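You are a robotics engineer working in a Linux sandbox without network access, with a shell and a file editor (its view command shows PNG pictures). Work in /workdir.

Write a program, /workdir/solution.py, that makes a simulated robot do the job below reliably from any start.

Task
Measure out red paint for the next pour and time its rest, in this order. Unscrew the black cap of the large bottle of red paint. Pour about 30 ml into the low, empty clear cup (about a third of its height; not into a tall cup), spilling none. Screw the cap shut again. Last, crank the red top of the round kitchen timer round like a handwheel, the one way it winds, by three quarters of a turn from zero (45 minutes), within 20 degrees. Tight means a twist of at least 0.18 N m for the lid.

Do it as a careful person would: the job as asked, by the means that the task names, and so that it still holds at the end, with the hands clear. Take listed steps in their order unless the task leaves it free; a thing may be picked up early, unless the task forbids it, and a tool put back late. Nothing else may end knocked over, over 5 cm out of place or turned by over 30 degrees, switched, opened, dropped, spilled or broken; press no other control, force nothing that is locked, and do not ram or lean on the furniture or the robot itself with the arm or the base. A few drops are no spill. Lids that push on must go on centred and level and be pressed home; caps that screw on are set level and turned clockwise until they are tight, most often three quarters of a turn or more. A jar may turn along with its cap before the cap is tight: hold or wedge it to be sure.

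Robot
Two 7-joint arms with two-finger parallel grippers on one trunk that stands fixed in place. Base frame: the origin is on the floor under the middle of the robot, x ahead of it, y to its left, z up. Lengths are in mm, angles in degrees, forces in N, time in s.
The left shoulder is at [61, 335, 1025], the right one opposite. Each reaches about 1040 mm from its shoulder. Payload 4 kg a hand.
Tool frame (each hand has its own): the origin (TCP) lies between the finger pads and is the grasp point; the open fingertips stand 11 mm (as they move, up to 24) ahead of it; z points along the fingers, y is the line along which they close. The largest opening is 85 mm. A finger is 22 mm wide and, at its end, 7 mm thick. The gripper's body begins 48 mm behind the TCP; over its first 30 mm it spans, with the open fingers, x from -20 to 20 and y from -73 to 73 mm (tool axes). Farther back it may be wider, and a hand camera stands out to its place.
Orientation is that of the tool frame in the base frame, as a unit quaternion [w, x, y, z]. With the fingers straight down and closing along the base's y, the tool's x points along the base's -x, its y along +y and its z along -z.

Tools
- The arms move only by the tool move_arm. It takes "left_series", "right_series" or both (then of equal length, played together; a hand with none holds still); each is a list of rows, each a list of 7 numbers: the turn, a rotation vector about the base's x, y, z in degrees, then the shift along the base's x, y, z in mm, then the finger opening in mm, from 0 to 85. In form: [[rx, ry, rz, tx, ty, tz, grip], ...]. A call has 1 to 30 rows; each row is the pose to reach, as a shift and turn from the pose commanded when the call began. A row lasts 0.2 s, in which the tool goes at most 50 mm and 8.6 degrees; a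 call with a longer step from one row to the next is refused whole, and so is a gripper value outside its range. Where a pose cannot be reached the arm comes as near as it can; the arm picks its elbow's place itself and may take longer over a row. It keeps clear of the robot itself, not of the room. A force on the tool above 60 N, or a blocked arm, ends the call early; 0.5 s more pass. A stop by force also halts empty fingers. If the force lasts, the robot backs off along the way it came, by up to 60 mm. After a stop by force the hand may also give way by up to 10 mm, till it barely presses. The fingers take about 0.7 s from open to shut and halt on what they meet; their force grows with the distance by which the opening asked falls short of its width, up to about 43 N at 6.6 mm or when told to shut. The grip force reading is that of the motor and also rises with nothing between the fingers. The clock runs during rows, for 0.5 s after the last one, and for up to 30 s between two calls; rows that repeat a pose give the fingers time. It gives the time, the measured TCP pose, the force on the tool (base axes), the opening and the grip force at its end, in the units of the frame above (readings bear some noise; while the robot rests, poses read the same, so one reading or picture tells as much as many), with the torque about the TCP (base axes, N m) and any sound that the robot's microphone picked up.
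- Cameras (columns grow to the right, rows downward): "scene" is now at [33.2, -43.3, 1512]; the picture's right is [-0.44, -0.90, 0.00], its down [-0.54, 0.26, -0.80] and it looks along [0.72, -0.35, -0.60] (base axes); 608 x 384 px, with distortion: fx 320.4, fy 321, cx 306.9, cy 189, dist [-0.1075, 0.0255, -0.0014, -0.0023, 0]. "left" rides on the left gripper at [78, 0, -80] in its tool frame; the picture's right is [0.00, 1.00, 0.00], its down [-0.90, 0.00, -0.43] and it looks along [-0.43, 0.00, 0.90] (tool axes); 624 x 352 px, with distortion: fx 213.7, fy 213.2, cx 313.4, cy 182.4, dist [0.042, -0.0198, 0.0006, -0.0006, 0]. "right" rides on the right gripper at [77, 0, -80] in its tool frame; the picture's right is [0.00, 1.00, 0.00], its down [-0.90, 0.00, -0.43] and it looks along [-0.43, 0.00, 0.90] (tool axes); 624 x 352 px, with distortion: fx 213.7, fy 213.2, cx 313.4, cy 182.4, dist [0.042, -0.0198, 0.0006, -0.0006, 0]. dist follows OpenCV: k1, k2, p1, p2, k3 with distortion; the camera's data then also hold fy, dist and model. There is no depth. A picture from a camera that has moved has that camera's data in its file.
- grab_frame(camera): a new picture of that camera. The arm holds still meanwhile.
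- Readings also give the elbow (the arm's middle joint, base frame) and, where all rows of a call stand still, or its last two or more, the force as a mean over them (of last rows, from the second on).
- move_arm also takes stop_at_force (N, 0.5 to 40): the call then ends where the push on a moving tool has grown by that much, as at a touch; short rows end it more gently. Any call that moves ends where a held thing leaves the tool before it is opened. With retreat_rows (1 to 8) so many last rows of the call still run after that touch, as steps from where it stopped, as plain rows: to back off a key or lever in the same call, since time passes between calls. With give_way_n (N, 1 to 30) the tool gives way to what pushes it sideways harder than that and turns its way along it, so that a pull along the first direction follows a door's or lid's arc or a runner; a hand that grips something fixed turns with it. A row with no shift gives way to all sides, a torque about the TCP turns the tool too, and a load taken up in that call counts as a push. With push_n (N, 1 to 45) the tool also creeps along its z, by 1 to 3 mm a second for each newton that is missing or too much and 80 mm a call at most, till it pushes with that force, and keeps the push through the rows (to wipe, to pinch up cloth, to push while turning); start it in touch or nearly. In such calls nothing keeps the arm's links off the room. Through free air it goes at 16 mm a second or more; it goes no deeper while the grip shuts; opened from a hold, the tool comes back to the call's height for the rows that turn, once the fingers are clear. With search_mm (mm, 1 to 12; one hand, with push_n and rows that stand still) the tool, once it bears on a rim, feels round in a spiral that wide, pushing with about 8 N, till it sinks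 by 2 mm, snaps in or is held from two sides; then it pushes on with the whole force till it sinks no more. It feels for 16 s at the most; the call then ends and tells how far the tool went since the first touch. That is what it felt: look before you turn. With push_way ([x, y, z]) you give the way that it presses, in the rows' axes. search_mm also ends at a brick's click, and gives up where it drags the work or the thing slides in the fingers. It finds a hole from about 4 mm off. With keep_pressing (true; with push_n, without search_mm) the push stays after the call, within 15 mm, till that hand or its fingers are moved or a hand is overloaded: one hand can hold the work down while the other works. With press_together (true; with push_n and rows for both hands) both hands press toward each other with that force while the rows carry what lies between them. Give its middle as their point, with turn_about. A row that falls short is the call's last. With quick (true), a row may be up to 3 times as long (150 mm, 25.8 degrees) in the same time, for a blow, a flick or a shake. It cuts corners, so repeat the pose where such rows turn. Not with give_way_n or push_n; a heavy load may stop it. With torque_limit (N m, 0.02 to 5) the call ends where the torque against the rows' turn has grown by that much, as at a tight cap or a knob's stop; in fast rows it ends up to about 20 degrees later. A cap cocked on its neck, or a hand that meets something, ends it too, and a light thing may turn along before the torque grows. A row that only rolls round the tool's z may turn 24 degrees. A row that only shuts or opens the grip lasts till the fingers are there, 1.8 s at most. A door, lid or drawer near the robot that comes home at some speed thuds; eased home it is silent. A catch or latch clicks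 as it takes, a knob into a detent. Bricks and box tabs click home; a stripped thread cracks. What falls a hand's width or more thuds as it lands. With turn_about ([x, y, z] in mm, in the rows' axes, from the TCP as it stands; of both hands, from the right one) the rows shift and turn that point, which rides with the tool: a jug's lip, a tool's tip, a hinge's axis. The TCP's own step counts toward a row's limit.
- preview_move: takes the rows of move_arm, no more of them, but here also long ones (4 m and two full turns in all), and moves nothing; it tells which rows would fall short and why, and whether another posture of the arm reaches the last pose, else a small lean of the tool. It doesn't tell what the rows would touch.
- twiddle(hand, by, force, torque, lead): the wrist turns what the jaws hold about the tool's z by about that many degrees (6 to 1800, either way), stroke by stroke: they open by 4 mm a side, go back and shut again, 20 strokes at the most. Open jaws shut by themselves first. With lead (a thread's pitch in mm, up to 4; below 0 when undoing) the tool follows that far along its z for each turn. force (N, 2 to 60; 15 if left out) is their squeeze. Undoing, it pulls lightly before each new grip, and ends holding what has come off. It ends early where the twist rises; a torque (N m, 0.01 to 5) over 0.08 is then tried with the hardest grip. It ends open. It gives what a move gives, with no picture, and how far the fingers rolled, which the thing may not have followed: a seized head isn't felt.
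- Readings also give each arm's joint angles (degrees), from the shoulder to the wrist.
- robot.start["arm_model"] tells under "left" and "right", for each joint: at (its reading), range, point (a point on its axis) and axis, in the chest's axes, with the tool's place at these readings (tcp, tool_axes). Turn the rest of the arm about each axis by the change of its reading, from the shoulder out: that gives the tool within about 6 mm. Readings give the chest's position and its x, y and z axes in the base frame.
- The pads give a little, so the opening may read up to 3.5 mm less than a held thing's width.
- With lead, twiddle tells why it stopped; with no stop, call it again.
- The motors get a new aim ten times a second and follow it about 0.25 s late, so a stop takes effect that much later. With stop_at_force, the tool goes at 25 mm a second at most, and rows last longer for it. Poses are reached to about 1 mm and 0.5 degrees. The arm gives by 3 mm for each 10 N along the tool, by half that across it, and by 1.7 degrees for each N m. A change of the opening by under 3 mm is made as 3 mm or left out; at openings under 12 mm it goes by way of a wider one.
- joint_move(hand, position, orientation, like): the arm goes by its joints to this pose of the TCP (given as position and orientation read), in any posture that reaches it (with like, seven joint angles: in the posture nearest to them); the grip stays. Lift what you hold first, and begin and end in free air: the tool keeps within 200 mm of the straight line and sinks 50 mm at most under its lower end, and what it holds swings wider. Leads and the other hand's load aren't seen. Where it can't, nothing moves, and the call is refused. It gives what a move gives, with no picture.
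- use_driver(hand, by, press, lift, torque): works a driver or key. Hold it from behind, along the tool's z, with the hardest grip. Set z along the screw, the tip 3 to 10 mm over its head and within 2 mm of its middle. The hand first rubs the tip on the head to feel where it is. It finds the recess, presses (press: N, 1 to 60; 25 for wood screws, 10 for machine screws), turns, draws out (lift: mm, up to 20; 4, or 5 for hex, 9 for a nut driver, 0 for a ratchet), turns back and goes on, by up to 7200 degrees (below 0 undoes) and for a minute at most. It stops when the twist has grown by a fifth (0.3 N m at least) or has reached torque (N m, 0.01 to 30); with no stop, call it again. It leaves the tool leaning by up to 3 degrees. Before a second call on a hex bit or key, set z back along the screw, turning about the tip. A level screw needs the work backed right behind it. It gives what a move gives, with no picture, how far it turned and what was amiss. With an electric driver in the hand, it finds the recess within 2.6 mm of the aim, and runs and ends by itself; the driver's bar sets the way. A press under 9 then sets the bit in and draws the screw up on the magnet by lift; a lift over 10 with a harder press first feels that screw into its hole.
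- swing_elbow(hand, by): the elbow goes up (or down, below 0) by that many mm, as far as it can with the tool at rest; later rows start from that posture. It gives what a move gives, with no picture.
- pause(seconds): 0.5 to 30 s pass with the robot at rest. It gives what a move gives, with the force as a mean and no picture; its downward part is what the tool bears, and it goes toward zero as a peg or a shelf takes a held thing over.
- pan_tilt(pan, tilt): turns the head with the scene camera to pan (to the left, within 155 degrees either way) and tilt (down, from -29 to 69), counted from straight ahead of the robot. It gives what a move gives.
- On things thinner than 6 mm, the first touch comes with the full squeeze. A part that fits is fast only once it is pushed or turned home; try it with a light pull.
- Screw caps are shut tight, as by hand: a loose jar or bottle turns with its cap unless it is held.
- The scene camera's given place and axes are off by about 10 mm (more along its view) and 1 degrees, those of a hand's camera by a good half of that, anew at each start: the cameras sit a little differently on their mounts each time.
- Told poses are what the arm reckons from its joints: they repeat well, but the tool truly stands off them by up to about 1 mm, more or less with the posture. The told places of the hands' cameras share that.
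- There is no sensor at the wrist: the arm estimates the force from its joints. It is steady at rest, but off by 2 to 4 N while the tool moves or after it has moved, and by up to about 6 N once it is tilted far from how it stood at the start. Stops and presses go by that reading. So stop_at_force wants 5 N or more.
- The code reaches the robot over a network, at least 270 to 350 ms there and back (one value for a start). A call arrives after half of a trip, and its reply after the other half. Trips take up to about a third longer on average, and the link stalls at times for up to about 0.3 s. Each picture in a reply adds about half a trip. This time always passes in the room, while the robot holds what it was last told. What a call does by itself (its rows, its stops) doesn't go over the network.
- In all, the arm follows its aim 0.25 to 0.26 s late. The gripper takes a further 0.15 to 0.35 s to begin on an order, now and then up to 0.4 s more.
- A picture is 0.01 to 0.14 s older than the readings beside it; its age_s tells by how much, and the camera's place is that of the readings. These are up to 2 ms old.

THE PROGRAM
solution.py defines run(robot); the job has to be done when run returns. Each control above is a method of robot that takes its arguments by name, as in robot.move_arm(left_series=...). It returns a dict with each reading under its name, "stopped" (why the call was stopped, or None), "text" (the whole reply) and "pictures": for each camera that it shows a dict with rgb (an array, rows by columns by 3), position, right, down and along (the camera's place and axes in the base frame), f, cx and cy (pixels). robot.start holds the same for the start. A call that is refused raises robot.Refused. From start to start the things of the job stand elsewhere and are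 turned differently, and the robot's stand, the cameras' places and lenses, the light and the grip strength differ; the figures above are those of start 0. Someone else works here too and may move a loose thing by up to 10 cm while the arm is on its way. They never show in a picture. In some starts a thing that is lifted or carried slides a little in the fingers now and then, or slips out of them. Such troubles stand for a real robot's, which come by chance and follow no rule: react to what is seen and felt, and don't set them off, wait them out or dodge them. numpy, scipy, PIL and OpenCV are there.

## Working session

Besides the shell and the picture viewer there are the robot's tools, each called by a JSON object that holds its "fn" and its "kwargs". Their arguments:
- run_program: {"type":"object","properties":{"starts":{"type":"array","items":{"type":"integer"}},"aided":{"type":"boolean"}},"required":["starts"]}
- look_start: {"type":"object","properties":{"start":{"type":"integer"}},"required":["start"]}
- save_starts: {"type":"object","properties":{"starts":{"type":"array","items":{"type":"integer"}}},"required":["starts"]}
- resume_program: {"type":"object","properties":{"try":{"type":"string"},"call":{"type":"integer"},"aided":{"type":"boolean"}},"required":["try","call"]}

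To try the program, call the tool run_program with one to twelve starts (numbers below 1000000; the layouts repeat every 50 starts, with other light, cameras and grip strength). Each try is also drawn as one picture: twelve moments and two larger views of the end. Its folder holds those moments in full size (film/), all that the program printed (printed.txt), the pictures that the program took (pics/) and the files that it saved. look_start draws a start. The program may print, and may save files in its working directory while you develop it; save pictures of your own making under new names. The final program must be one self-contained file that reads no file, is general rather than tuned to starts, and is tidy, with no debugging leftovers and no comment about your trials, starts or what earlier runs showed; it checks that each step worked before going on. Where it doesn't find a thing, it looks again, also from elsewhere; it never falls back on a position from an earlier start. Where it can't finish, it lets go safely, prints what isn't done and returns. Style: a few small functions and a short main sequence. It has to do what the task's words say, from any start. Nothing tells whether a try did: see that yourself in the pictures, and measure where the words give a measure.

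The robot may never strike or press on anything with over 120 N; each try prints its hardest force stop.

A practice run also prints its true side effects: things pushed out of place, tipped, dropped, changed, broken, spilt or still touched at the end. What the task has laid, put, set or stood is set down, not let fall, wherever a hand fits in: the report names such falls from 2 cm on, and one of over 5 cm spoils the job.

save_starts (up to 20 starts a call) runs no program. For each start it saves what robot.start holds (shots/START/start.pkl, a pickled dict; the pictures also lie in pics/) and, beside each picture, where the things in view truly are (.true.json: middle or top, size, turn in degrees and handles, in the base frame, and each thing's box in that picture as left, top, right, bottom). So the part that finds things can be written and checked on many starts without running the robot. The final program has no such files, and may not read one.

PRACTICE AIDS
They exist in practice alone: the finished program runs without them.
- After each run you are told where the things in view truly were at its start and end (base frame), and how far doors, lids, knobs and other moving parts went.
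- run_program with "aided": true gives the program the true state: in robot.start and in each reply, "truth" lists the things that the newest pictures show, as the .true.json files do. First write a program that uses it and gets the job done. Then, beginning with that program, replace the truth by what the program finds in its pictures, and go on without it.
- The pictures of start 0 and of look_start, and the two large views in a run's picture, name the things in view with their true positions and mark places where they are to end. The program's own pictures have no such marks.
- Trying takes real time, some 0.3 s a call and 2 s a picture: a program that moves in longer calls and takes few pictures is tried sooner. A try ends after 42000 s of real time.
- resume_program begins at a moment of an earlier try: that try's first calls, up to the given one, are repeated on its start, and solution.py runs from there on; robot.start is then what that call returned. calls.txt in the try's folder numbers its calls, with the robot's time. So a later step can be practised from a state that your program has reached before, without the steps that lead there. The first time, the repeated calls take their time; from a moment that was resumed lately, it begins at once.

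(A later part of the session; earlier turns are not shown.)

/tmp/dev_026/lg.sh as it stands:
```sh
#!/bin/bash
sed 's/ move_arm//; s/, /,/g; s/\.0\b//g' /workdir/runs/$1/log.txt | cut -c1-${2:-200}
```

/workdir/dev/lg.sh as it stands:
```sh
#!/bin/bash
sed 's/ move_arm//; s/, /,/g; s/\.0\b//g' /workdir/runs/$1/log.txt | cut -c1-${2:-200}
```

{"fn": "run_program", "kwargs": {"starts": [26,28,19,17,70,68,52,56,51,54,57,59], "aided": true}}

```text
start 26: the program ran to its end; ended at 500 s after 240 calls; force stops 0; side effects: none; picture: runs/038_start26/film.png
truly, at the start (base frame, mm): large paint bottle middle [633.0, -23.0, 854.0], turned 80.0 degrees; clean paint cup middle [832.0, 92.0, 802.0], turned 17.0 degrees; dial middle [699.0, -269.0, 828.0], turned to 0.0 degrees (shut 0.0, open 355.0); lid middle [633.0, -23.0, 921.0], turned 80.0 degrees; kitchen timer middle [699.0, -269.0, 797.0], turned 2.0 degrees
truly, at the end (base frame, mm): large paint bottle middle [633.0, -22.0, 854.0], turned 83.0 degrees; clean paint cup middle [832.0, 92.0, 802.0], turned 17.0 degrees; dial middle [700.0, -269.0, 828.0], turned to 271.6 degrees (shut 0.0, open 355.0); kitchen timer middle [700.0, -269.0, 797.0], turned 1.0 degrees; lid middle [633.0, -22.0, 921.0], turned -174.0 degrees
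truly, parts that move: dial turns from 0 (shut) to 355 (open) degrees: 0 at the start, 0 to 273.5 on the way, 271.6 at the end
The cup holds about 31 ml.

start 28: the program ran to its end; ended at 465 s after 219 calls; force stops 0; side effects: none; picture: runs/038_start28/film.png
truly, at the start (base frame, mm): large paint bottle middle [756.0, 263.0, 854.0], turned 33.0 degrees; clean paint cup middle [673.0, -19.0, 802.0], turned -167.0 degrees; dial middle [720.0, -463.0, 828.0], turned to 0.0 degrees (shut 0.0, open 355.0); lid middle [756.0, 263.0, 921.0], turned 33.0 degrees
truly, at the end (base frame, mm): large paint bottle middle [754.0, 264.0, 854.0], turned 25.0 degrees; clean paint cup middle [673.0, -19.0, 802.0], turned -167.0 degrees; dial middle [720.0, -464.0, 828.0], turned to 271.7 degrees (shut 0.0, open 355.0); lid middle [754.0, 264.0, 921.0], turned 108.0 degrees; kitchen timer middle [720.0, -464.0, 797.0], turned -75.0 degrees
truly, parts that move: dial turns from 0 (shut) to 355 (open) degrees: 0 at the start, 0 to 273.6 on the way, 271.7 at the end; kitchen scale tare button slides from 0 (shut) to 2 (open) mm: -0 at the start, -0 to -0 on the way, -0 at the end
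The cup holds about 28 ml.

start 19: the program ran to its end; ended at 450 s after 218 calls; force stops 0; side effects: none; picture: runs/038_start19/film.png
truly, at the start (base frame, mm): large paint bottle middle [721.0, 109.0, 854.0], turned 31.0 degrees; clean paint cup middle [685.0, -334.0, 802.0], turned -15.0 degrees; dial middle [882.0, -308.0, 828.0], turned to 0.0 degrees (shut 0.0, open 355.0); lid middle [721.0, 109.0, 921.0], turned 31.0 degrees
truly, at the end (base frame, mm): large paint bottle middle [723.0, 108.0, 854.0], turned 36.0 degrees; clean paint cup middle [685.0, -334.0, 802.0], turned -15.0 degrees; dial middle [882.0, -309.0, 828.0], turned to 269.4 degrees (shut 0.0, open 355.0); lid middle [723.0, 108.0, 921.0], turned 100.0 degrees; kitchen timer middle [882.0, -309.0, 797.0], turned -43.0 degrees
truly, parts that move: dial turns from 0 (shut) to 355 (open) degrees: 0 at the start, 0 to 271.2 on the way, 269.4 at the end
The cup holds about 29 ml.

start 17: the program ran to its end; ended at 500 s after 220 calls; force stops 0; side effects: none; picture: runs/038_start17/film.png
truly, at the start (base frame, mm): large paint bottle middle [774.0, 307.0, 854.0], turned 84.0 degrees; clean paint cup middle [751.0, -12.0, 802.0], turned 74.0 degrees; dial middle [892.0, -174.0, 828.0], turned to 0.0 degrees (shut 0.0, open 355.0); lid middle [774.0, 307.0, 921.0], turned 84.0 degrees
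truly, at the end (base frame, mm): large paint bottle middle [775.0, 308.0, 854.0], turned 93.0 degrees; clean paint cup middle [751.0, -12.0, 802.0], turned 74.0 degrees; dial middle [896.0, -175.0, 828.0], turned to 269.2 degrees (shut 0.0, open 355.0); lid middle [775.0, 308.0, 921.0], turned 173.0 degrees
truly, parts that move: dial turns from 0 (shut) to 355 (open) degrees: 0 at the start, 0 to 271.2 on the way, 269.2 at the end
The cup holds about 32 ml.

start 70: the program ran to its end; ended at 457 s after 210 calls; force stops 0; side effects: none; picture: runs/038_start70/film.png
truly, at the start (base frame, mm): large paint bottle middle [857.0, 133.0, 854.0], turned 146.0 degrees; clean paint cup middle [817.0, 23.0, 802.0], turned -143.0 degrees; dial middle [680.0, -417.0, 828.0], turned to 0.0 degrees (shut 0.0, open 355.0)
truly, at the end (base frame, mm): large paint bottle middle [857.0, 131.0, 854.0], turned 150.0 degrees; clean paint cup middle [817.0, 23.0, 802.0], turned -143.0 degrees; dial middle [680.0, -418.0, 828.0], turned to 263.9 degrees (shut 0.0, open 355.0); kitchen timer middle [680.0, -418.0, 797.0], turned 133.0 degrees
truly, parts that move: dial turns from 0 (shut) to 355 (open) degrees: 0 at the start, 0 to 266.2 on the way, 263.9 at the end
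The cup holds about 26 ml.

start 68: the program ran to its end; ended at 503 s after 217 calls; force stops 0; side effects: none; picture: runs/038_start68/film.png
truly, at the start (base frame, mm): large paint bottle middle [675.0, 293.0, 854.0], turned -156.0 degrees; clean paint cup middle [870.0, -200.0, 802.0], turned 5.0 degrees; dial middle [689.0, 26.0, 828.0], turned to 0.0 degrees (shut 0.0, open 355.0); lid middle [675.0, 293.0, 921.0], turned -156.0 degrees; kitchen timer middle [689.0, 26.0, 797.0], turned -98.0 degrees
truly, at the end (base frame, mm): large paint bottle middle [674.0, 294.0, 854.0], turned -150.0 degrees; clean paint cup middle [870.0, -200.0, 802.0], turned 5.0 degrees; dial middle [685.0, 24.0, 828.0], turned to 272.5 degrees (shut 0.0, open 355.0); lid middle [674.0, 294.0, 921.0], turned -82.0 degrees; lid middle [936.0, 419.0, 850.0], turned -70.0 degrees
truly, parts that move: dial turns from 0 (shut) to 355 (open) degrees: 0 at the start, 0 to 274.4 on the way, 272.5 at the end; kitchen scale tare button slides from 0 (shut) to 2 (open) mm: -0 at the start, -0 to -0 on the way, -0 at the end
The cup holds about 28 ml.

start 52: the program ran to its end; ended at 434 s after 208 calls; force stops 0; side effects: none; picture: runs/038_start52/film.png
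truly, at the start (base frame, mm): large paint bottle middle [787.0, 146.0, 854.0], turned 43.0 degrees; clean paint cup middle [793.0, 48.0, 802.0], turned -71.0 degrees; dial middle [874.0, -216.0, 828.0], turned to 0.0 degrees (shut 0.0, open 355.0); lid middle [787.0, 146.0, 921.0], turned 43.0 degrees
truly, at the end (base frame, mm): large paint bottle middle [788.0, 146.0, 854.0], turned 33.0 degrees; clean paint cup middle [793.0, 48.0, 802.0], turned -71.0 degrees; dial middle [876.0, -217.0, 828.0], turned to 269.1 degrees (shut 0.0, open 355.0); lid middle [788.0, 146.0, 921.0], turned 98.0 degrees
truly, parts that move: dial turns from 0 (shut) to 355 (open) degrees: 0 at the start, 0 to 271 on the way, 269.1 at the end
The cup holds about 27 ml.

start 56: the program ran to its end; ended at 673 s after 307 calls; force stops 0; side effects: none; picture: runs/038_start56/film.png
truly, at the start (base frame, mm): large paint bottle middle [809.0, 36.0, 854.0], turned -171.0 degrees; clean paint cup middle [800.0, -67.0, 802.0], turned -53.0 degrees; dial middle [665.0, -268.0, 828.0], turned to 0.0 degrees (shut 0.0, open 355.0); kitchen timer middle [665.0, -268.0, 797.0], turned -134.0 degrees; lid middle [809.0, 36.0, 921.0], turned -171.0 degrees
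truly, at the end (base frame, mm): large paint bottle middle [808.0, 36.0, 854.0], turned 176.0 degrees; clean paint cup middle [800.0, -67.0, 802.0], turned -53.0 degrees; dial middle [664.0, -269.0, 828.0], turned to 270.0 degrees (shut 0.0, open 355.0); kitchen timer middle [664.0, -269.0, 797.0], turned -134.0 degrees
truly, parts that move: dial turns from 0 (shut) to 355 (open) degrees: 0 at the start, 0 to 272.4 on the way, 270 at the end
Trying to unscrew the cap: the right arm stopped: it fell short.
Trying to unscrew the cap: the right hand lost what it held.
The cup holds about 29 ml.
Trying to screw the cap shut: the cap lay upside down.

start 51: the program ran to its end; ended at 467 s after 202 calls; force stops 0; side effects: none; picture: runs/038_start51/film.png
truly, at the start (base frame, mm): large paint bottle middle [833.0, 279.0, 854.0], turned -167.0 degrees; clean paint cup middle [720.0, 4.0, 802.0], turned 22.0 degrees; dial middle [796.0, -336.0, 828.0], turned to 0.0 degrees (shut 0.0, open 355.0)
truly, at the end (base frame, mm): large paint bottle middle [834.0, 280.0, 854.0], turned -170.0 degrees; clean paint cup middle [720.0, 4.0, 802.0], turned 22.0 degrees; dial middle [799.0, -335.0, 828.0], turned to 264.8 degrees (shut 0.0, open 355.0); lid middle [834.0, 280.0, 921.0], turned -69.0 degrees; kitchen timer middle [799.0, -335.0, 797.0], turned -45.0 degrees
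truly, parts that move: dial turns from 0 (shut) to 355 (open) degrees: 0 at the start, 0 to 266.7 on the way, 264.8 at the end
The cup holds about 32 ml.

start 54: the program ran to its end; ended at 512 s after 237 calls; force stops 0; side effects: none; picture: runs/038_start54/film.png
truly, at the start (base frame, mm): large paint bottle middle [785.0, 298.0, 854.0], turned 133.0 degrees; clean paint cup middle [712.0, -46.0, 802.0], turned -66.0 degrees; dial middle [851.0, -211.0, 828.0], turned to 0.0 degrees (shut 0.0, open 355.0); lid middle [785.0, 298.0, 921.0], turned 133.0 degrees
truly, at the end (base frame, mm): large paint bottle middle [787.0, 298.0, 854.0], turned 132.0 degrees; clean paint cup middle [712.0, -46.0, 802.0], turned -66.0 degrees; dial middle [854.0, -213.0, 828.0], turned to 270.6 degrees (shut 0.0, open 355.0); lid middle [787.0, 298.0, 921.0], turned -94.0 degrees
truly, parts that move: dial turns from 0 (shut) to 355 (open) degrees: 0 at the start, 0 to 272.5 on the way, 270.6 at the end
Trying to unscrew the cap: the right hand lost what it held.
The cup holds about 29 ml.

start 57: the program ran to its end; ended at 467 s after 212 calls; force stops 0; side effects: none; picture: runs/038_start57/film.png
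truly, at the start (base frame, mm): large paint bottle middle [778.0, 213.0, 854.0], turned 73.0 degrees; clean paint cup middle [767.0, 74.0, 802.0], turned -167.0 degrees; dial middle [812.0, -353.0, 828.0], turned to 0.0 degrees (shut 0.0, open 355.0); lid middle [778.0, 213.0, 921.0], turned 73.0 degrees
truly, at the end (base frame, mm): large paint bottle middle [778.0, 213.0, 854.0], turned 63.0 degrees; clean paint cup middle [767.0, 74.0, 802.0], turned -167.0 degrees; dial middle [814.0, -354.0, 828.0], turned to 269.8 degrees (shut 0.0, open 355.0); lid middle [778.0, 213.0, 921.0], turned 127.0 degrees; kitchen timer middle [814.0, -354.0, 797.0], turned 8.0 degrees
truly, parts that move: dial turns from 0 (shut) to 355 (open) degrees: 0 at the start, 0 to 271.7 on the way, 269.8 at the end
The cup holds about 32 ml.

start 59: the program ran to its end; ended at 491 s after 224 calls; force stops 0; side effects: none; picture: runs/038_start59/film.png
truly, at the start (base frame, mm): large paint bottle middle [836.0, 182.0, 854.0], turned -148.0 degrees; clean paint cup middle [856.0, -84.0, 802.0], turned -129.0 degrees; dial middle [681.0, -504.0, 828.0], turned to 0.0 degrees (shut 0.0, open 355.0); lid middle [836.0, 182.0, 921.0], turned -148.0 degrees
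truly, at the end (base frame, mm): large paint bottle middle [837.0, 181.0, 854.0], turned -147.0 degrees; clean paint cup middle [856.0, -84.0, 802.0], turned -129.0 degrees; dial middle [683.0, -505.0, 828.0], turned to 272.6 degrees (shut 0.0, open 355.0); kitchen timer middle [683.0, -505.0, 797.0], turned 107.0 degrees; lid middle [837.0, 181.0, 921.0], turned -66.0 degrees
truly, parts that move: dial turns from 0 (shut) to 355 (open) degrees: 0 at the start, 0 to 274.8 on the way, 272.6 at the end
The cup holds about 30 ml.
```

```bash
cd /workdir; python3 dev/sum.py runs/038* | grep -v -E "^ (locate|slid|wound)|has come off|force on the tool changed|held thing left.*measure$|crank" | cut -c1-260; dev/lg.sh 038_start56 220 | grep -B7 -A6 -m1 TROUBLE
```

```text
== runs/038_start17
 survey [[(bo 0.98) (ti 0.99) (cu 0.92)]]
 cap ['[727.5 -440.] [728.5 -439.5] [0.99,0.44,0.36,0.33,0.29,0.43,0.47]'] ['[80. 93.] 161.0']
 dose 89:23.1 | [31.5] seat ['13.9', '-0.4'] gap ['[-0.2 -0.3 -0.2]']
  #132 close_bottle>seat_cap  the right tool went since the first touch: [-1.7,2.4,-14.3] / st in row 2 (right hand): it sank and bears aga
  #135 close_bottle><genexpr>>twiddle  rolled: 260.0 / strokes: 4 / st: torque asked for
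== runs/038_start19
 survey [[(ti 1.0) (cu 0.97) (bo 0.98)]]
 cap ['[695. -40.] [694. -39.5] [0.99,0.45,0.36,0.4,0.27,0.21,0.33]'] ['[80. 93.] 165.0']
 dose 85:10.1 85:12.2 85:13.9 85:14.7 85:15.6 85:15.1 85.5:16.9 85.5:18.2 85.5:18.2 86.0:20.4 86.0:21.3 86.0:21.7 86.0:21.7 86.5:25.8 86.5:26.3 | [28.6] seat ['-1.5'] gap ['[0.2 0.1 0.3]']
  #142 close_bottle><genexpr>>twiddle  rolled: 270.0 / strokes: 4 / st: torque asked for
== runs/038_start26
 survey [[(bo 0.68) (cu 1.0) (ti 1.0)] [(bo 0.99) (cu 1.0) (ti 1.0)]]
 cap ['[660. -422.5] [659. -419.6] [0.99,0.42,0.36,0.33,0.33,0.36,0.47]'] ['[82. 95.] 155.0']
 dose 84:9.7 84:11.0 84:12.6 84:13.0 84:13.5 84:14.3 84:14.3 84.5:15.6 84.5:16.0 84.5:16.4 84.5:16.0 85.0:17.3 85.0:19.0 85.0:19.0 85.5:21.7 85.5:21.7 86.0:23.1 86.0:23.5 86.0:24.9 86.0:25.8 86.0:25.8 86.5:26.8 | [31.0] seat ['-0.6'] gap ['[0.3 0.1 0.1]']
  #164 close_bottle><genexpr>>twiddle  rolled: 260.0 / strokes: 4 / st: torque asked for
== runs/038_start28
 survey [[(bo 0.98) (cu 0.99) (ti 0.99)]]
 cap ['[625. -380.] [626.6 -380.] [0.99,0.39,0.39,0.29,0.25,0.35,0.45]'] ['[78. 91.] 135.0']
 dose 85:11.4 85:12.6 85:13.5 85:13.9 85:15.1 85:15.1 85.5:16.9 85.5:16.9 86.0:19.0 86.0:19.0 86.5:22.2 86.5:22.2 87.0:24.9 87.0:27.2 | [27.7] seat ['13.7', '-0.8'] gap ['[0.1 0. 0.]']
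  #140 close_bottle>seat_cap  the right tool went since the first touch: [-0.5,-2.4,-14.3] / st in row 2 (right hand): it sank and bears ag
  #143 close_bottle><genexpr>>twiddle  rolled: 260.0 / strokes: 4 / st: torque asked for
== runs/038_start51
 survey [[(bo 0.99) (cu 0.95) (ti 0.98)]]
 cap ['[675. -460.] [676.9 -460.6] [0.99,0.4,0.35,0.32,0.3,0.38,0.49]'] ['[75. 89.] 145.0']
 dose 89:24.4 | [32.5] seat ['12.7', '-1.5'] gap ['[-0.1 -0.2 -0.2]']
  #132 close_bottle>seat_cap  the right tool went since the first touch: [-2.2,0.4,-14.4] / st in row 2 (right hand): it sank and bears aga
  #135 close_bottle><genexpr>>twiddle  rolled: 261.0 / strokes: 4 / st: torque asked for
== runs/038_start52
 survey [[(bo 0.83) (cu 1.0) (ti 0.95)]]
 cap ['[735. 420.] [737.5 420.7] [0.99,0.41,0.44,0.33,0.24,0.24,0.39]'] ['[101. 106.] 179.0']
 dose 85:10.5 85:13.5 85:14.3 85:14.7 85:16.0 85:16.0 85.5:16.9 85.5:18.2 85.5:18.2 86.0:22.2 86.0:21.7 86.5:23.5 86.5:24.0 86.5:26.8 | [26.8] seat ['-1.2'] gap ['[0.2 0. 0.1]']
  #141 close_bottle><genexpr>>twiddle  rolled: 251.0 / strokes: 4 / st: torque asked for
== runs/038_start54
 survey [[(ti 1.0) (cu 0.97) (bo 0.89)] [(ti 0.99) (bo 0.97) (cu 0.97) (ca 1.0)]]
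 cap ['[662.5 -395.] [661.5 -394.4] [0.99,0.45,0.34,0.36,0.29,0.33,0.46]'] ['[92. 105.] 165.0']
 dose 87:16.4 87:18.2 87:19.5 87:21.3 87:21.7 87:22.2 87:23.5 87:24.0 87:26.3 | [28.6] seat ['-5.0'] gap ['[-0.1 -0.2 -0.2]']
  #45 open_bottle>lay_cap  st in row 16 (right hand): the held thing left the tool; the commanded pose is now the measured one
  TROUBLE unscrew the cap the right hand lost what it held
  #161 close_bottle><genexpr>>twiddle  rolled: 260.0 / strokes: 4 / st: torque asked for
== runs/038_start56
 survey [[(bo 0.95) (cu 1.0) (ti 1.0)] [(bo 0.97) (cu 1.0) (ti 1.0) (ca 1.0)] [(bo 0.92) (cu 0.80) (ti 1.0) (ca 0.95)]]
 cap ['[760. -450.] [759.3 -450.] [0.79,0.36,0.42,0.39,0.33,0.32,0.41]', '[700. 102.5] [700.8 101.4] [0.99,0.46,0.36,0.26,0.26,0.44,0.5]'] ['[7. 10.] 181.0', '[86. 93.] 159.0']
 dose 85:0.7 85:6.5 85:8.5 85:11.4 85:12.6 85:12.6 85.5:15.1 85.5:15.6 85.5:15.6 86.0:18.2 86.0:18.6 86.0:19.9 86.0:20.8 86.0:21.3 86.0:20.4 86.5:23.5 86.5:24.9 86.5:25.8 86.5:25.8 87.0:27.7 | [29.1] seat ['-5.0'] gap ['[0.2 0.1 0.1]']
  TROUBLE unscrew the cap the right arm stopped: it fell short
  #46 let_go>lay_cap  st in row 9 (right hand): the held thing left the tool; the commanded pose is now the measured one
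  TROUBLE unscrew the cap the right hand lost what it held
  TROUBLE screw the cap shut the cap lay upside down
  #231 close_bottle><genexpr>>twiddle  rolled: 250.0 / strokes: 4 / st: torque asked for
== runs/038_start57
 survey [[(cu 0.93) (bo 0.98) (ti 1.0)]]
 cap ['[727.5 440.] [729.4 440.5] [0.99,0.4,0.38,0.31,0.22,0.26,0.35]'] ['[88. 101.] 165.0']
 dose 88:7.3 88:14.3 88:19.0 88:22.6 88:24.4 88:26.8 | [32.0] seat ['-0.8'] gap ['[0.3 0.3 0.4]']
  #136 close_bottle><genexpr>>twiddle  rolled: 250.0 / strokes: 4 / st: torque asked for
== runs/038_start59
 survey [[(cu 0.94) (bo 0.86) (ti 1.0)]]
 cap ['[722.5 -380.] [724. -379.8] [0.99,0.52,0.36,0.26,0.34,0.4,0.51]'] ['[90. 107.] 170.0']
 dose 84:11.0 84:12.2 84:12.6 84:13.5 84:14.3 84:14.3 84.5:16.0 84.5:16.4 84.5:16.9 84.5:17.3 84.5:17.3 85.0:18.6 85.0:19.9 85.0:20.8 85.0:20.8 85.5:22.2 85.5:22.2 86.0:24.4 86.0:24.4 86.5:27.2 | [29.6] seat ['14.3', '-0.3'] gap ['[0. -0.1 0.]']
  #145 close_bottle>seat_cap  the right tool went since the first touch: [0.8,1.0,-14.4] / st in row 2 (right hand): it sank and bears agai
  #148 close_bottle><genexpr>>twiddle  rolled: 270.0 / strokes: 4 / st: torque asked for
== runs/038_start68
 survey [[(bo 0.97) (cu 0.72) (ti 0.99)] [(cu 0.95) (bo 0.97) (ti 1.0)]]
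 cap ['[697.5 480.] [700.2 480.5] [0.99,0.48,0.49,0.32,0.27,0.28,0.36]'] ['[70. 78.] 166.0']
 dose 85:14.3 85:15.6 85:18.2 85:18.6 85:18.6 85.5:19.9 85.5:20.8 85.5:21.3 85.5:22.6 85.5:23.5 85.5:23.1 86.0:24.9 86.0:25.4 86.0:25.8 86.0:27.2 | [28.2] seat ['14.2', '-0.3'] gap ['[0.4 0.2 0.2]']
  #144 close_bottle>seat_cap  the left tool went since the first touch: [-1.5,1.6,-14.4] / st in row 2 (left hand): it sank and bears again
  #147 close_bottle><genexpr>>twiddle  rolled: 260.0 / strokes: 4 / st: torque asked for
== runs/038_start70
 survey [[(cu 1.0) (bo 0.98) (ti 1.0)]]
 cap ['[695. -60.] [693.7 -60.2] [0.99,0.45,0.36,0.38,0.29,0.2,0.31]'] ['[79. 94.] 162.0']
 dose 85:10.1 85:11.4 85:12.6 85:14.7 85:15.1 85:16.0 85:16.0 85.5:17.7 85.5:18.2 85.5:19.5 85.5:21.3 85.5:20.8 86.0:23.5 86.0:23.5 86.5:26.3 | [26.3] seat ['13.9', '-0.8'] gap ['[0.1 -0.1 0.]']
  #140 close_bottle>seat_cap  the right tool went since the first touch: [-0.3,-2.0,-14.5] / st in row 2 (right hand): it sank and bears ag
  #143 close_bottle><genexpr>>twiddle  rolled: 260.0 / strokes: 4 / st: torque asked for
#42 t=98.7 open_bottle>unscrew>take right p=[678.1,-160.4,935.1] F=[-0.5,-1.4,0.5] T=[0.12,0.01,0.07] gap=35.7 J=[20,52,15,46,-12,83,6] 
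#43 t=125.1 open_bottle>unscrew><genexpr>>twiddle twiddle right p=[677.3,-160.1,943.7] F=[-0.8,0.3,-0.6] T=[-0.04,-0.1,-0.29] gap=35.7 J=[8,53,-23,45,19,85,162] fingers rolled: -350 / strokes: 3 / stopped: it has come of
#43   truth large p [678,-161,854] y173 t0 ; lid [678,-160,929] y162 t0 
#44 t=126.5 open_bottle>unscrew right p=[677.2,-159.5,960.5] F=[-0.7,-0.1,-0.8] T=[-0.02,-0.08,-0.08] gap=35.7 J=[8,53,-23,42,19,87,162] 
#44   truth lid [678,-160,946] y162 t0 
#45 t=130.4 open_bottle>lay_cap right p=[736.6,-379.2,959.5] F=[-0.8,0.3,0.9] T=[0.04,0.04,0.04] gap=35.7 J=[-13,72,-95,22,88,108,175] 
#45   truth lid [737,-379,947] y161 t1 
TROUBLE unscrew the cap the right arm stopped: it fell short
#46 t=133 let_go>lay_cap right p=[748.5,-339.7,841] F=[-1.5,0.1,0.5] T=[0.03,0.01,-0.13] gap=0 J=[-14,84,-102,36,96,102,165] stopped in row 9 (right hand): the held thing left the tool; the commanded pose is now the meas
#46   truth lid [759,-450,791] y-148 t180 
TROUBLE unscrew the cap the right hand lost what it held
#47 t=134.7 let_go>withdraw>open right p=[748.6,-339.7,841.1] F=[-1.6,0.1,0.5] T=[0.02,-0.01,-0.14] gap=24.9 J=[-15,84,-102,36,96,102,165] 
#47   truth lid [759,-450,790] y-148 t180 
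#48 t=136.2 let_go>withdraw right p=[748.4,-339.7,868.6] F=[-1,0.4,-0.2] T=[-0.04,-0.22,0.03] gap=24.9 J=[-14,81,-101,33,95,104,166] 
```

```bash
cd /workdir; ls; ls dev; wc -l dev/p*.py; ls runs | tail -20
```

```text
dev
pics
runs
shots
solution.py
start0
tab.py
base.py
build.sh
drib.py
e1.py
e2.py
e3.py
e4.py
e5.py
e6.py
ed.py
fing.pkl
fing0.py
fing1.py
fitprof.py
lay.pkl
lay.py
lg.sh
lib.py
mc.py
mont.py
off.py
old_p4.txt
p0.py
p1.py
p2.py
p3.py
p4.py
p5.py
rec.py
scales.pkl
scales.py
sum.py
tcup.py
thand.py
theld.py
thollow.py
tplan.py
tplan2.py
tsearch.py
tside.py
tsum.py
v0.py
v018
x1.py
x2.py
x3.py
x4.py
x5.py
xb.sh
  133 dev/p0.py
  178 dev/p1.py
  114 dev/p2.py
  209 dev/p3.py
  123 dev/p4.py
  316 dev/p5.py
 1073 total
030_start28
031_start28
032_start23
033_start23
034_start23
035_start28
036_start28
037_start28
038_start17
038_start19
038_start26
038_start28
038_start51
038_start52
038_start54
038_start56
038_start57
038_start59
038_start68
038_start70
```

```bash
cd /workdir; cat dev/p0.py dev/p1.py dev/p2.py
```

```text
"""Measure out red paint, cap the bottle again and set the kitchen timer.

One hand holds the bottle from the side and pours; the other turns the cap and watches the level in the cup.
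Poses are 4 x 4 matrices in the base frame, lengths are in mm and angles in degrees.
"""
import cv2
import numpy as np
from scipy.ndimage import gaussian_filter1d, map_coordinates, median_filter
from scipy.optimize import least_squares
from scipy.spatial.transform import Rotation

PAINT_ML = 30.0
TIMER_TURN = 270.0
CAP_TORQUE = 0.35

UP = np.array([0.0, 0.0, 1.0])
TABLE = 780.0
CELL = 2.5
GRID = np.stack(np.mgrid[540:1060:CELL, -700:700:CELL, TABLE:TABLE + 1], -1)[:, :, 0]
FREE_DEPTH = 300
ALOFT = TABLE + 240
HANDOVER = (740, 0, ALOFT)
WRIST, SAG = 310, 0.7
SURE, SEEN = 0.72, 0.55
# Where a hand's camera overlooks the table: x, y to its own side, heading inward, pitch. It parks at the second.
LOOKOUTS = [(520, 130, 20, 42), (520, 420, 0, 42)], [(660, 420, 30, 35), (660, 0, 35, 35)]
GRIP_HEIGHT, GRIP_PITCH, STANDOFF = 72, 7, 75
CARRY_HEIGHT, POUR_HEIGHT = 120, 98
FIRST_ROLL, LAST_ROLL = 64, 115
BOTTLE_WIDTH, CAP_WIDTH = 49, 36
DIAL_HEIGHT, DIAL_GAP, DIAL_PUSH = 62, 32, 35
FINGER_CORNER, CAMERA = np.array([-11, 0, 21.3]), (78, 0, -80)

# Round things as (radius, height over their foot).
FOOT = [(23.0, 0), (25.0, 4), (25.0, 30)]
SHOULDER = [(25.0, 92.3), (25.0, 112), (24.8, 114), (24.1, 116), (22.8, 118), (21.3, 120)]
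NECK = [(14.95, 126), (14.95, 148)]
CAP = [(17.9, 130.4), (18.17, 131.5), (18.17, 149), (17.7, 150.6), (16.9, 151.2)]
CAP_SHUT, CAP_LOOSE = CAP[0][1], 134.0
DOME = [(30.5, 50.2), (29.9, 54.3), (27.6, 58.2)]
CUP_RIM = (35.9, 43.6)
CUP_INSIDE = [(24.3, 1.3), (34.2, 44)]
BULK = {"bottle": (26, 152), "cup": (37, 45), "timer": (32, 62), "cap": (19, 21)}
# How far a fit may shift and turn a thing that stands on the table, one on edge, and one between the pads.
STANDING, ON_EDGE, GRIPPED = [5, 5, 0.01, 0.01, 0.01, 0.01], [0.01, 8, 8, 15, 0.01, 0.01], [4, 1, 4, 1, 2, 0.01]

# Outline of an open finger as its camera sees it: x, y, z in the tool frame, outward direction in the picture.
FINGER = np.array([
    (10.01, -43.28, 9.03, -90), (4.45, -42.49, 11.13, -11), (-5.22, -42.52, 11.14, -11),
    (-10.96, -42.60, 2.67, 25), (-10.99, -42.60, -11.71, 25), (-10.99, -42.59, -17.75, 25),
    (-11.04, -42.60, -23.14, 25), (10.85, -49.08, 3.16, -135), (6.79, -55.97, -3.99, -142),
    (6.77, -55.99, -13.44, -142), (6.71, -56.03, -21.38, -142), (11.91, -54.11, -29.54, -123),
    (11.74, -56.15, -32.83, -123), (6.96, -62.92, -31.51, -104), (7.00, -66.30, -32.79, -104),
    (12.06, -68.81, -34.30, -90), (11.94, -71.63, -35.78, -121), (11.91, -73.44, -38.09, -121),
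    (11.90, -73.55, -42.26, -135), (11.99, -73.13, -44.92, -135), (12.15, -72.65, -47.44, -135),
    (12.06, -72.47, -49.62, -135), (10.54, -13.53, -48.36, -90), (10.08, -8.74, -48.11, -90),
])
# Balls (x, y, z, radius) that cover hand, wrist and camera; the last three cover a held bottle.
HAND = np.array([
    (0, 44, 3, 14), (0, -44, 3, 14), (0, 56, -30, 19), (0, -56, -30, 19), (0, 48, -62, 23), (0, -48, -62, 23),
    (0, 0, -70, 25), (0, 0, -115, 39), (0, 0, -170, 46), (0, 0, -240, 48), (0, 0, -310, 55), (85, 0, -95, 23),
    (60, 28, -155, 20), (60, -28, -155, 20), (-55, 0, 7, 30), (-15, 0, 2, 26), (25, 0, -3, 26),
])


class Trouble(Exception):
    """A step did not work."""


# ---------------------------------------------------------------- geometry

def place(shift=(0, 0, 0), turn=(0, 0, 0)):
    pose = np.eye(4)
    pose[:3, :3] = Rotation.from_rotvec(turn, degrees=True).as_matrix()
    pose[:3, 3] = shift
    return pose


def aim(point, heading, pitch):
    """Tool pose with the fingers along the heading, pitched down, and the camera on top."""
    return place(point, heading * UP) @ place(turn=(0, 90 + pitch, 0)) @ place(turn=180 * UP)


def apply(pose, points):
    return np.asarray(points) @ pose[:3, :3].T + pose[:3, 3]


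def raised(pose, height):
    return place(height * UP) @ pose


def at_height(pose, height):
    return raised(pose, TABLE + height - pose[2, 3])


def under(point):
    return np.array([point[0], point[1], TABLE])


def backed(pose, distance):
    return pose @ place(-distance * UP)


def change(start, end):
    """Shift and turn from one pose to another, in the base's axes."""
    return end[:3, 3] - start[:3, 3], Rotation.from_matrix(end[:3, :3] @ start[:3, :3].T).as_rotvec(degrees=True)


def between(start, end, step, turn_step):
    """Poses along the straight way to the end, at most a step apart."""
    shift, turn = change(start, end)
    count = int(max(np.linalg.norm(shift) / step, np.linalg.norm(turn) / turn_step)) + 1
    origin = start[:3, 3]
    return [place(origin + t * shift, t * turn) @ place(-origin) @ start for t in np.linspace(0, 1, count + 1)[1:]]


def bearing(vector):
    return np.degrees(np.arctan2(vector[1], vector[0]))


def apart(a, b):
    return np.hypot(a[..., 0] - b[..., 0], a[..., 1] - b[..., 1])


def ring(radius, height, angles=range(0, 360, 5)):
    a = np.radians(angles)
    return np.c_[radius * np.cos(a), radius * np.sin(a), np.full(len(a), height)]


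def solid(profile):
    return np.vstack([ring(*point) for point in profile])


# ---------------------------------------------------------------- pictures

class View:
    """A picture with the true pose of its camera."""

    def __init__(self, picture, mount_error):
        told = place(picture["position"])
        told[:3, :3] = np.column_stack([picture["right"], picture["down"], picture["along"]])
        self.picture, self.pose = picture, told @ mount_error
        self.eye = self.pose[:3, 3]
        r, g, b = cv2.split(cv2.GaussianBlur(picture["rgb"].astype(np.float32), (0, 0), 0.6))
        self.grey = (r + g + b) / 3
        self.darkness = -self.grey
        self.redness = r - 2 * g
        self.red = np.clip(((r - np.maximum(g, b)) / (r + 15) - 0.3) / 0.2, 0, 1)
        self.black = np.clip((0.62 - self.grey / np.percentile(self.grey, 70)) / 0.15, 0, 1 - self.red)
        self.vivid = np.clip((np.ptp([r, g, b], 0) / (np.max([r, g, b], 0) + 15) - 0.35) / 0.15, 0, 1)

    def project(self, points):
        p = self.picture
        x, y, z = np.moveaxis(apply(np.linalg.inv(self.pose), points), -1, 0)
        z = np.maximum(z, np.hypot(x, y) / 1.9)
        x, y = x / z, y / z
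        k1, k2, p1, p2, k3 = p["dist"]
        r = x * x + y * y
        gain = 1 + r * (k1 + r * (k2 + r * k3)) + 2 * (p1 * y + p2 * x)
        return np.stack([p["f"] * (x * gain + p2 * r) + p["cx"], p["fy"] * (y * gain + p1 * r) + p["cy"]], -1)

    def at(self, image, points):
        """The image's values where the points show; NaN outside the picture."""
        return sample(image, self.project(points), np.nan)


def sample(image, pixels, outside=0.0):
    return map_coordinates(image, [pixels[..., 1], pixels[..., 0]], order=1, cval=outside)


def find_edges(image, pixels, normals, reach, least, order=1):
    """The strongest fall (order 1) or bright line (order 2) along each normal, and whether there is one."""
    line = pixels[:, None] + np.arange(-reach - 2, reach + 2.01, 0.125)[:, None] * normals[:, None]
    along = (normals[:, ::-1] * [1, -1])[:, None]
    profile = np.mean([sample(image, line + k * along, np.nan) for k in (-1, 0, 1)], 0)
    strength = -gaussian_filter1d(profile, 5 * order, order=order, truncate=6)[:, 16:-16] * 8 ** order
    best = strength.argmax(1)
    found = (strength.max(1) > least) & (best > 0) & (best < strength.shape[1] - 1)
    return line[np.arange(len(line)), best + 16], found


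def fit_outlines(outlines, guess, spread, reaches):
    """Fit the values of a model to the picture's edges; gives them and the share of the outlines that agrees.

    For given values, outlines lists: their pixels as a function of the values, their normals, the image in which
    they show, and how they show there.
    """
    values = guess = np.array(guess, float)
    for reach in reaches:
        matches = [(pixels_at, normals, *find_edges(image, pixels_at(values), normals, reach, *kind))
                   for pixels_at, normals, image, kind in outlines(values)]

        def misses(v):
            return np.concatenate([((at(v) - edges) * normals).sum(1)[found] for at, normals, edges, found in matches])

        values = least_squares(lambda v: np.r_[misses(v) / (0.15 * reach), (v - guess) / spread], values,
                               loss="soft_l1", x_scale=spread, max_nfev=12).x
    return values, (abs(misses(values)) < 1).sum() / (sum(len(match[1]) for match in matches) + 1)


# Convex parts: their points, where (y, z) their outline shows, in which image, and how (least strength, order).
PARTS = {
    "foot": (solid(FOOT), lambda y, z: z < 25, "redness", (6, 1)),
    "shoulder": (solid(SHOULDER), lambda y, z: z < 119, "redness", (6, 1)),
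    "neck": (solid(NECK), lambda y, z: abs(z - 138) < 9, "redness", (6, 1)),
    "cap": (solid(CAP), lambda y, z: abs(z - 141) < 7.5, "darkness", (6, 1)),
    "loose cap": (solid(CAP) - CAP_SHUT * UP, lambda y, z: z > -1, "darkness", (6, 1)),
    "dome": (solid(DOME), lambda y, z: z > 0, "redness", (6, 1)),
    "rim": (ring(*CUP_RIM), lambda y, z: z > 0, "grey", (0.5, 2)),
}


def fit_parts(view, names, pose, spread, reaches=(8, 5, 3, 2)):
    """Refine the pose of a thing from the outlines of its parts."""
    def pixels(values, points):
        return view.project(apply(pose @ place(values[:3], values[3:]), points))

    def outline(values, cloud, shows, image, kind):
        flat = pixels(values, cloud)
        hull = cv2.convexHull(flat.astype(np.float32), returnPoints=False)[:, 0]
        loop = np.c_[cloud, flat][np.r_[hull, hull[0]]]
        length = np.r_[0, np.cumsum(apart(loop[1:, 3:], loop[:-1, 3:]))]
        even = np.stack([np.interp(np.arange(120) * length[-1] / 120, length, c) for c in loop.T], 1)
        tangent = np.roll(even[:, 3:], -1, 0) - np.roll(even[:, 3:], 1, 0)
        normals = tangent[:, ::-1] * [1, -1] / (np.linalg.norm(tangent, axis=1)[:, None] + 1e-9)
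        keep = shows(even[:, 1], even[:, 2])
        return lambda v: pixels(v, even[keep, :3]), normals[keep], getattr(view, image), kind

    values, share = fit_outlines(lambda v: [outline(v, *PARTS[name]) for name in names], np.zeros(6), spread, reaches)
    return pose @ place(values[:3], values[3:]), share


def mount_error(picture, tool):
    """How the camera truly sits against its told pose, from the outline of the open fingers."""
    view = View(picture, np.eye(4))
    points = apply(np.linalg.inv(view.pose) @ tool, np.r_[FINGER[:, :3], FINGER[:, :3] * [1, -1, 1]])
    normals = ring(1, 0, np.r_[FINGER[:, 3], 180 - FINGER[:, 3]])[:, :2]
    view.pose = np.eye(4)
    shifts = np.mgrid[-18:19:1.5, -18:19:1.5, -24:25:2].reshape(3, -1).T
    pixels = view.project(points - shifts[:, None])
    light = np.log(cv2.GaussianBlur(view.grey, (0, 0), 1.5) + 10)
    contrast = sample(light, pixels + 2.5 * normals, np.nan) - sample(light, pixels - 2.5 * normals, np.nan)
    shift = shifts[np.nansum(np.clip(contrast, -0.4, 0.4), 1).argmax()]

    def pixels_at(v):
        return view.project(apply(np.linalg.inv(place(v[:3], v[3:6])), points)) + v[6] * normals

    values, share = fit_outlines(lambda _: [(pixels_at, normals, view.darkness, (5, 1))], [*shift, 0, 0, 0, 0],
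                                 [5, 5, 5, 0.5, 0.5, 0.5, 0.2], (5, 3, 2))
    return place(values[:3], values[3:6]), share


def facing(view, image, spots, probes):
    """Mean of the image at probes (toward the camera, sideways, up) round each spot."""
    toward = (view.eye - spots) * [1, 1, 0] / (apart(view.eye, spots)[..., None] + 1e-6)
    side = np.cross(UP, toward)
    return np.mean([view.at(image, spots + a * toward + b * side + c * UP) for a, b, c in probes], 0)


def bottle_score(view, spots):
    foot = facing(view, view.red, spots, np.r_[ring(25, 7, (-45, 0, 45)), ring(25, 20, (-45, 0, 45))])
    shoulder = facing(view, view.red, spots, np.r_[ring(25, 98, (-45, 0, 45)), ring(23, 116, (-55, 0, 55))])
    beside = facing(view, view.red, spots, np.r_[ring(34, 0, (-90, -40, 0, 40, 90)), ring(33, 105, (-90, 90))])
    return np.minimum(foot, shoulder) - beside


def timer_score(view, spots):
    top = facing(view, view.red, spots, np.r_[ring(24, 56, range(0, 360, 45)), [(0, 0, 60)]])
    return top - 1.5 * facing(view, view.red, spots, ring(38, 54, range(0, 360, 30)))


def cup_score(view, spots):
    """High where a thin bright ring stands at the height of the low cup's rim over a clear wall."""
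    light = np.log(view.grey + 10)
    inner, rim, outer = (np.array([view.at(light, spots + p) for p in ring(r, CUP_RIM[1], range(0, 360, 15))])
                         for r in CUP_RIM[0] + np.array([-5, 0, 5]))
    line = np.clip((rim - (inner + outer) / 2) / 0.03, -1, 1) - np.clip(abs(inner - outer) / 0.3 - 0.5, 0, 1)
    far_wall = np.r_[ring(30, CUP_RIM[1], range(120, 241, 15)), ring(20, CUP_RIM[1], range(150, 211, 30))]
    return line.mean(0) - np.minimum(5 * facing(view, view.vivid, spots, far_wall), 0.5)


def cap_score(view, spots):
    wall = facing(view, view.black, spots, np.vstack([ring(18, z, range(-60, 61, 20)) for z in (7, 14)]))
    top = facing(view, view.black, spots, ring(12, 21, range(0, 360, 60)))
    beside = facing(view, view.black, spots, np.r_[ring(28, 0, range(-90, 91, 30)), ring(28, 21, range(90, 271, 30))])
    return 0.8 * wall + 0.2 * top - 1.5 * beside


SCORES = {"bottle": bottle_score, "timer": timer_score, "cup": cup_score, "cap": cap_score}


def search(name, views, spots):
    """The spot at which the views show the thing best, and how well."""
    scores = np.clip(np.nan_to_num([SCORES[name](view, spots) for view in views]), 0, 1)
    best = (scores ** 3).sum(0).argmax()
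    return spots[best], scores[:, best].max()


def table_edge(views):
    """Slope and offset of the table's front edge, x = slope * y + offset."""
    y = np.arange(-450, 451, 15.0)
    slope, offset = (a.ravel() for a in np.mgrid[-0.25:0.25:0.005, 500:780:2.0])
    lines = np.stack(np.broadcast_arrays(slope[:, None] * y + offset[:, None], y, TABLE), -1)
    score = 0
    for view in views:
        near, far = view.project(lines - [4, 0, 0]), view.project(lines + [4, 0, 0])
        for channel in cv2.split(np.log(view.picture["rgb"].astype(np.float32) + 10))[::2]:
            score += np.nansum(np.minimum(abs(sample(channel, far, np.nan) - sample(channel, near, np.nan)), 0.2), 1)
    return slope[score.argmax()], offset[score.argmax()]


# ---------------------------------------------------------------- arms

class Arm:
    """One arm with its gripper and camera.

    pose is the pose last commanded, width that of the thing held (0 for none), load a held bottle's pose in the tool.
    """

    def __init__(self, robot, name):
        self.robot, self.name = robot, name
        self.side = 1 if name == "left" else -1
        self.shoulder = np.array([61.0, 335.0 * self.side, 1025.0])
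        self.reading, self.opening, self.mount = robot.start, 85, np.eye(4)
        self.pose, self.width, self.load = self.measured(), 0, None

    def read(self, key):
        return np.array(self.reading[f"{self.name}_{key}"])

    def measured(self):
        return place(self.read("position"), Rotation.from_quat(np.roll(self.read("orientation"), -1)).as_rotvec(degrees=True))

    def move(self, *way, step=35, turn_step=7, **options):
        """Go through the poses in straight lines; gives why it stopped early, or None."""
        poses = [p for a, b in zip((self.pose, *way), way) for p in between(a, b, step, turn_step)]
        for first in range(0, len(poses), 30):
            part = poses[first:first + 30]
            rows = [np.r_[(*change(self.pose, p)[::-1], self.opening)].tolist() for p in part]
            self.reading = self.robot.move_arm(**{self.name + "_series": rows}, **options)
            self.pose = part[-1]
            shift, turn = np.linalg.norm(change(self.pose, self.measured()), axis=1)
            stopped = self.reading["stopped"] or ("it fell short" if shift > 8 or turn > 4 else None)
            if stopped or "push_n" in options:
                self.pose = self.measured()
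            if self.read("finger_gap") < self.width - 5:
                self.width = 0
                raise Trouble(f"the {self.name} hand lost what it held")
            if stopped:
                return stopped
        return None

    def go(self, *way, **options):
        stopped = self.move(*way, **options)
        if stopped == "it fell short" and np.linalg.norm(change(self.pose, way[-1])[0]) < 30:
            stopped = self.move(way[-1], **options)
        if stopped:
            raise Trouble(f"the {self.name} arm stopped: {stopped}")

    def open(self, opening):
        self.opening, self.width = opening, 0
        self.move(self.pose)

    def take(self, width):
        self.opening = 0
        self.move(self.pose)
        if abs(self.read("finger_gap") - width) > 3.5:
            raise Trouble(f"the {self.name} hand missed its grip")
        self.width = width

    def twiddle(self, **options):
        self.reading = self.robot.twiddle(hand=self.name, **options)
        self.pose, self.width = self.measured(), 0
        return self.reading["stopped"] or ""

    def look(self):
        return View(self.robot.grab_frame(camera=self.name)["pictures"][self.name], self.mount)

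    def wrist(self, pose):
        return apply(pose, -WRIST * UP) - self.shoulder

    def strain(self, *poses):
        """0 where the arm is at ease in all the poses, 1 where it is all but stretched, folded or at the other arm."""
        spans = np.linalg.norm([self.wrist(pose) for pose in poses], axis=1)
        across = max(-self.side * pose[1, 3] for pose in poses)
        return max((spans.max() - 660) / 62, (400 - spans.min()) / 115, (across - 225) / 95, 0)

    def within(self, pose, span=728):
        """The pose shifted level, if need be, till the wrist is no farther than the span from the shoulder."""
        wrist = self.wrist(pose)
        flat = np.sqrt(np.clip(wrist @ wrist, 330 ** 2, span ** 2) - wrist[2] ** 2)
        return place(wrist * [1, 1, 0] * (flat / np.hypot(*wrist[:2]) - 1)) @ pose

    def aloft(self, pose):
        """The pose lifted over all that stands on the table, and drawn into easy reach."""
        return self.within(raised(pose, max(ALOFT - pose[2, 3], 0)), 690)

    def travel(self, pose):
        """Go up, swing over into an untwisted posture with the elbow high, and come down to the pose."""
        up, twist = self.aloft(self.pose), self.side * self.read("joint angles")[6]
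        self.go(up, *[up @ place(turn=-share * twist * UP) for share in (0.5, 1) if abs(twist) > 100])
        over = self.aloft(pose)
        like = [-self.side * bearing(self.wrist(over)), 45, 0, 90, 0, -120 * over[2, 2] - 70, 0]
        try:
            self.reading = self.robot.joint_move(
                hand=self.name, position=over[:3, 3].tolist(), like=np.array(like).tolist(),
                orientation=np.roll(Rotation.from_matrix(over[:3, :3]).as_quat(), 1).tolist())
            self.pose = self.measured() if self.reading["stopped"] else over
        except self.robot.Refused:
            self.go(over)
        self.go(pose)

    def park(self):
        self.opening, rest = 85, aim((520, 420 * self.side, ALOFT), 0, 42)
        if not np.allclose(self.pose, rest):
            self.travel(rest)

    def withdraw(self):
        """Open the fingers, draw them back from whatever is between them, and park."""
        if self.pose[2, 3] < ALOFT - 10:
            self.open(min(float(self.read("finger_gap")) + 25, 85))
            clear = raised(self.pose, 28)
            self.move(clear, backed(clear, STANDOFF * (1 + clear[2, 2])), step=15)
        self.park()
```

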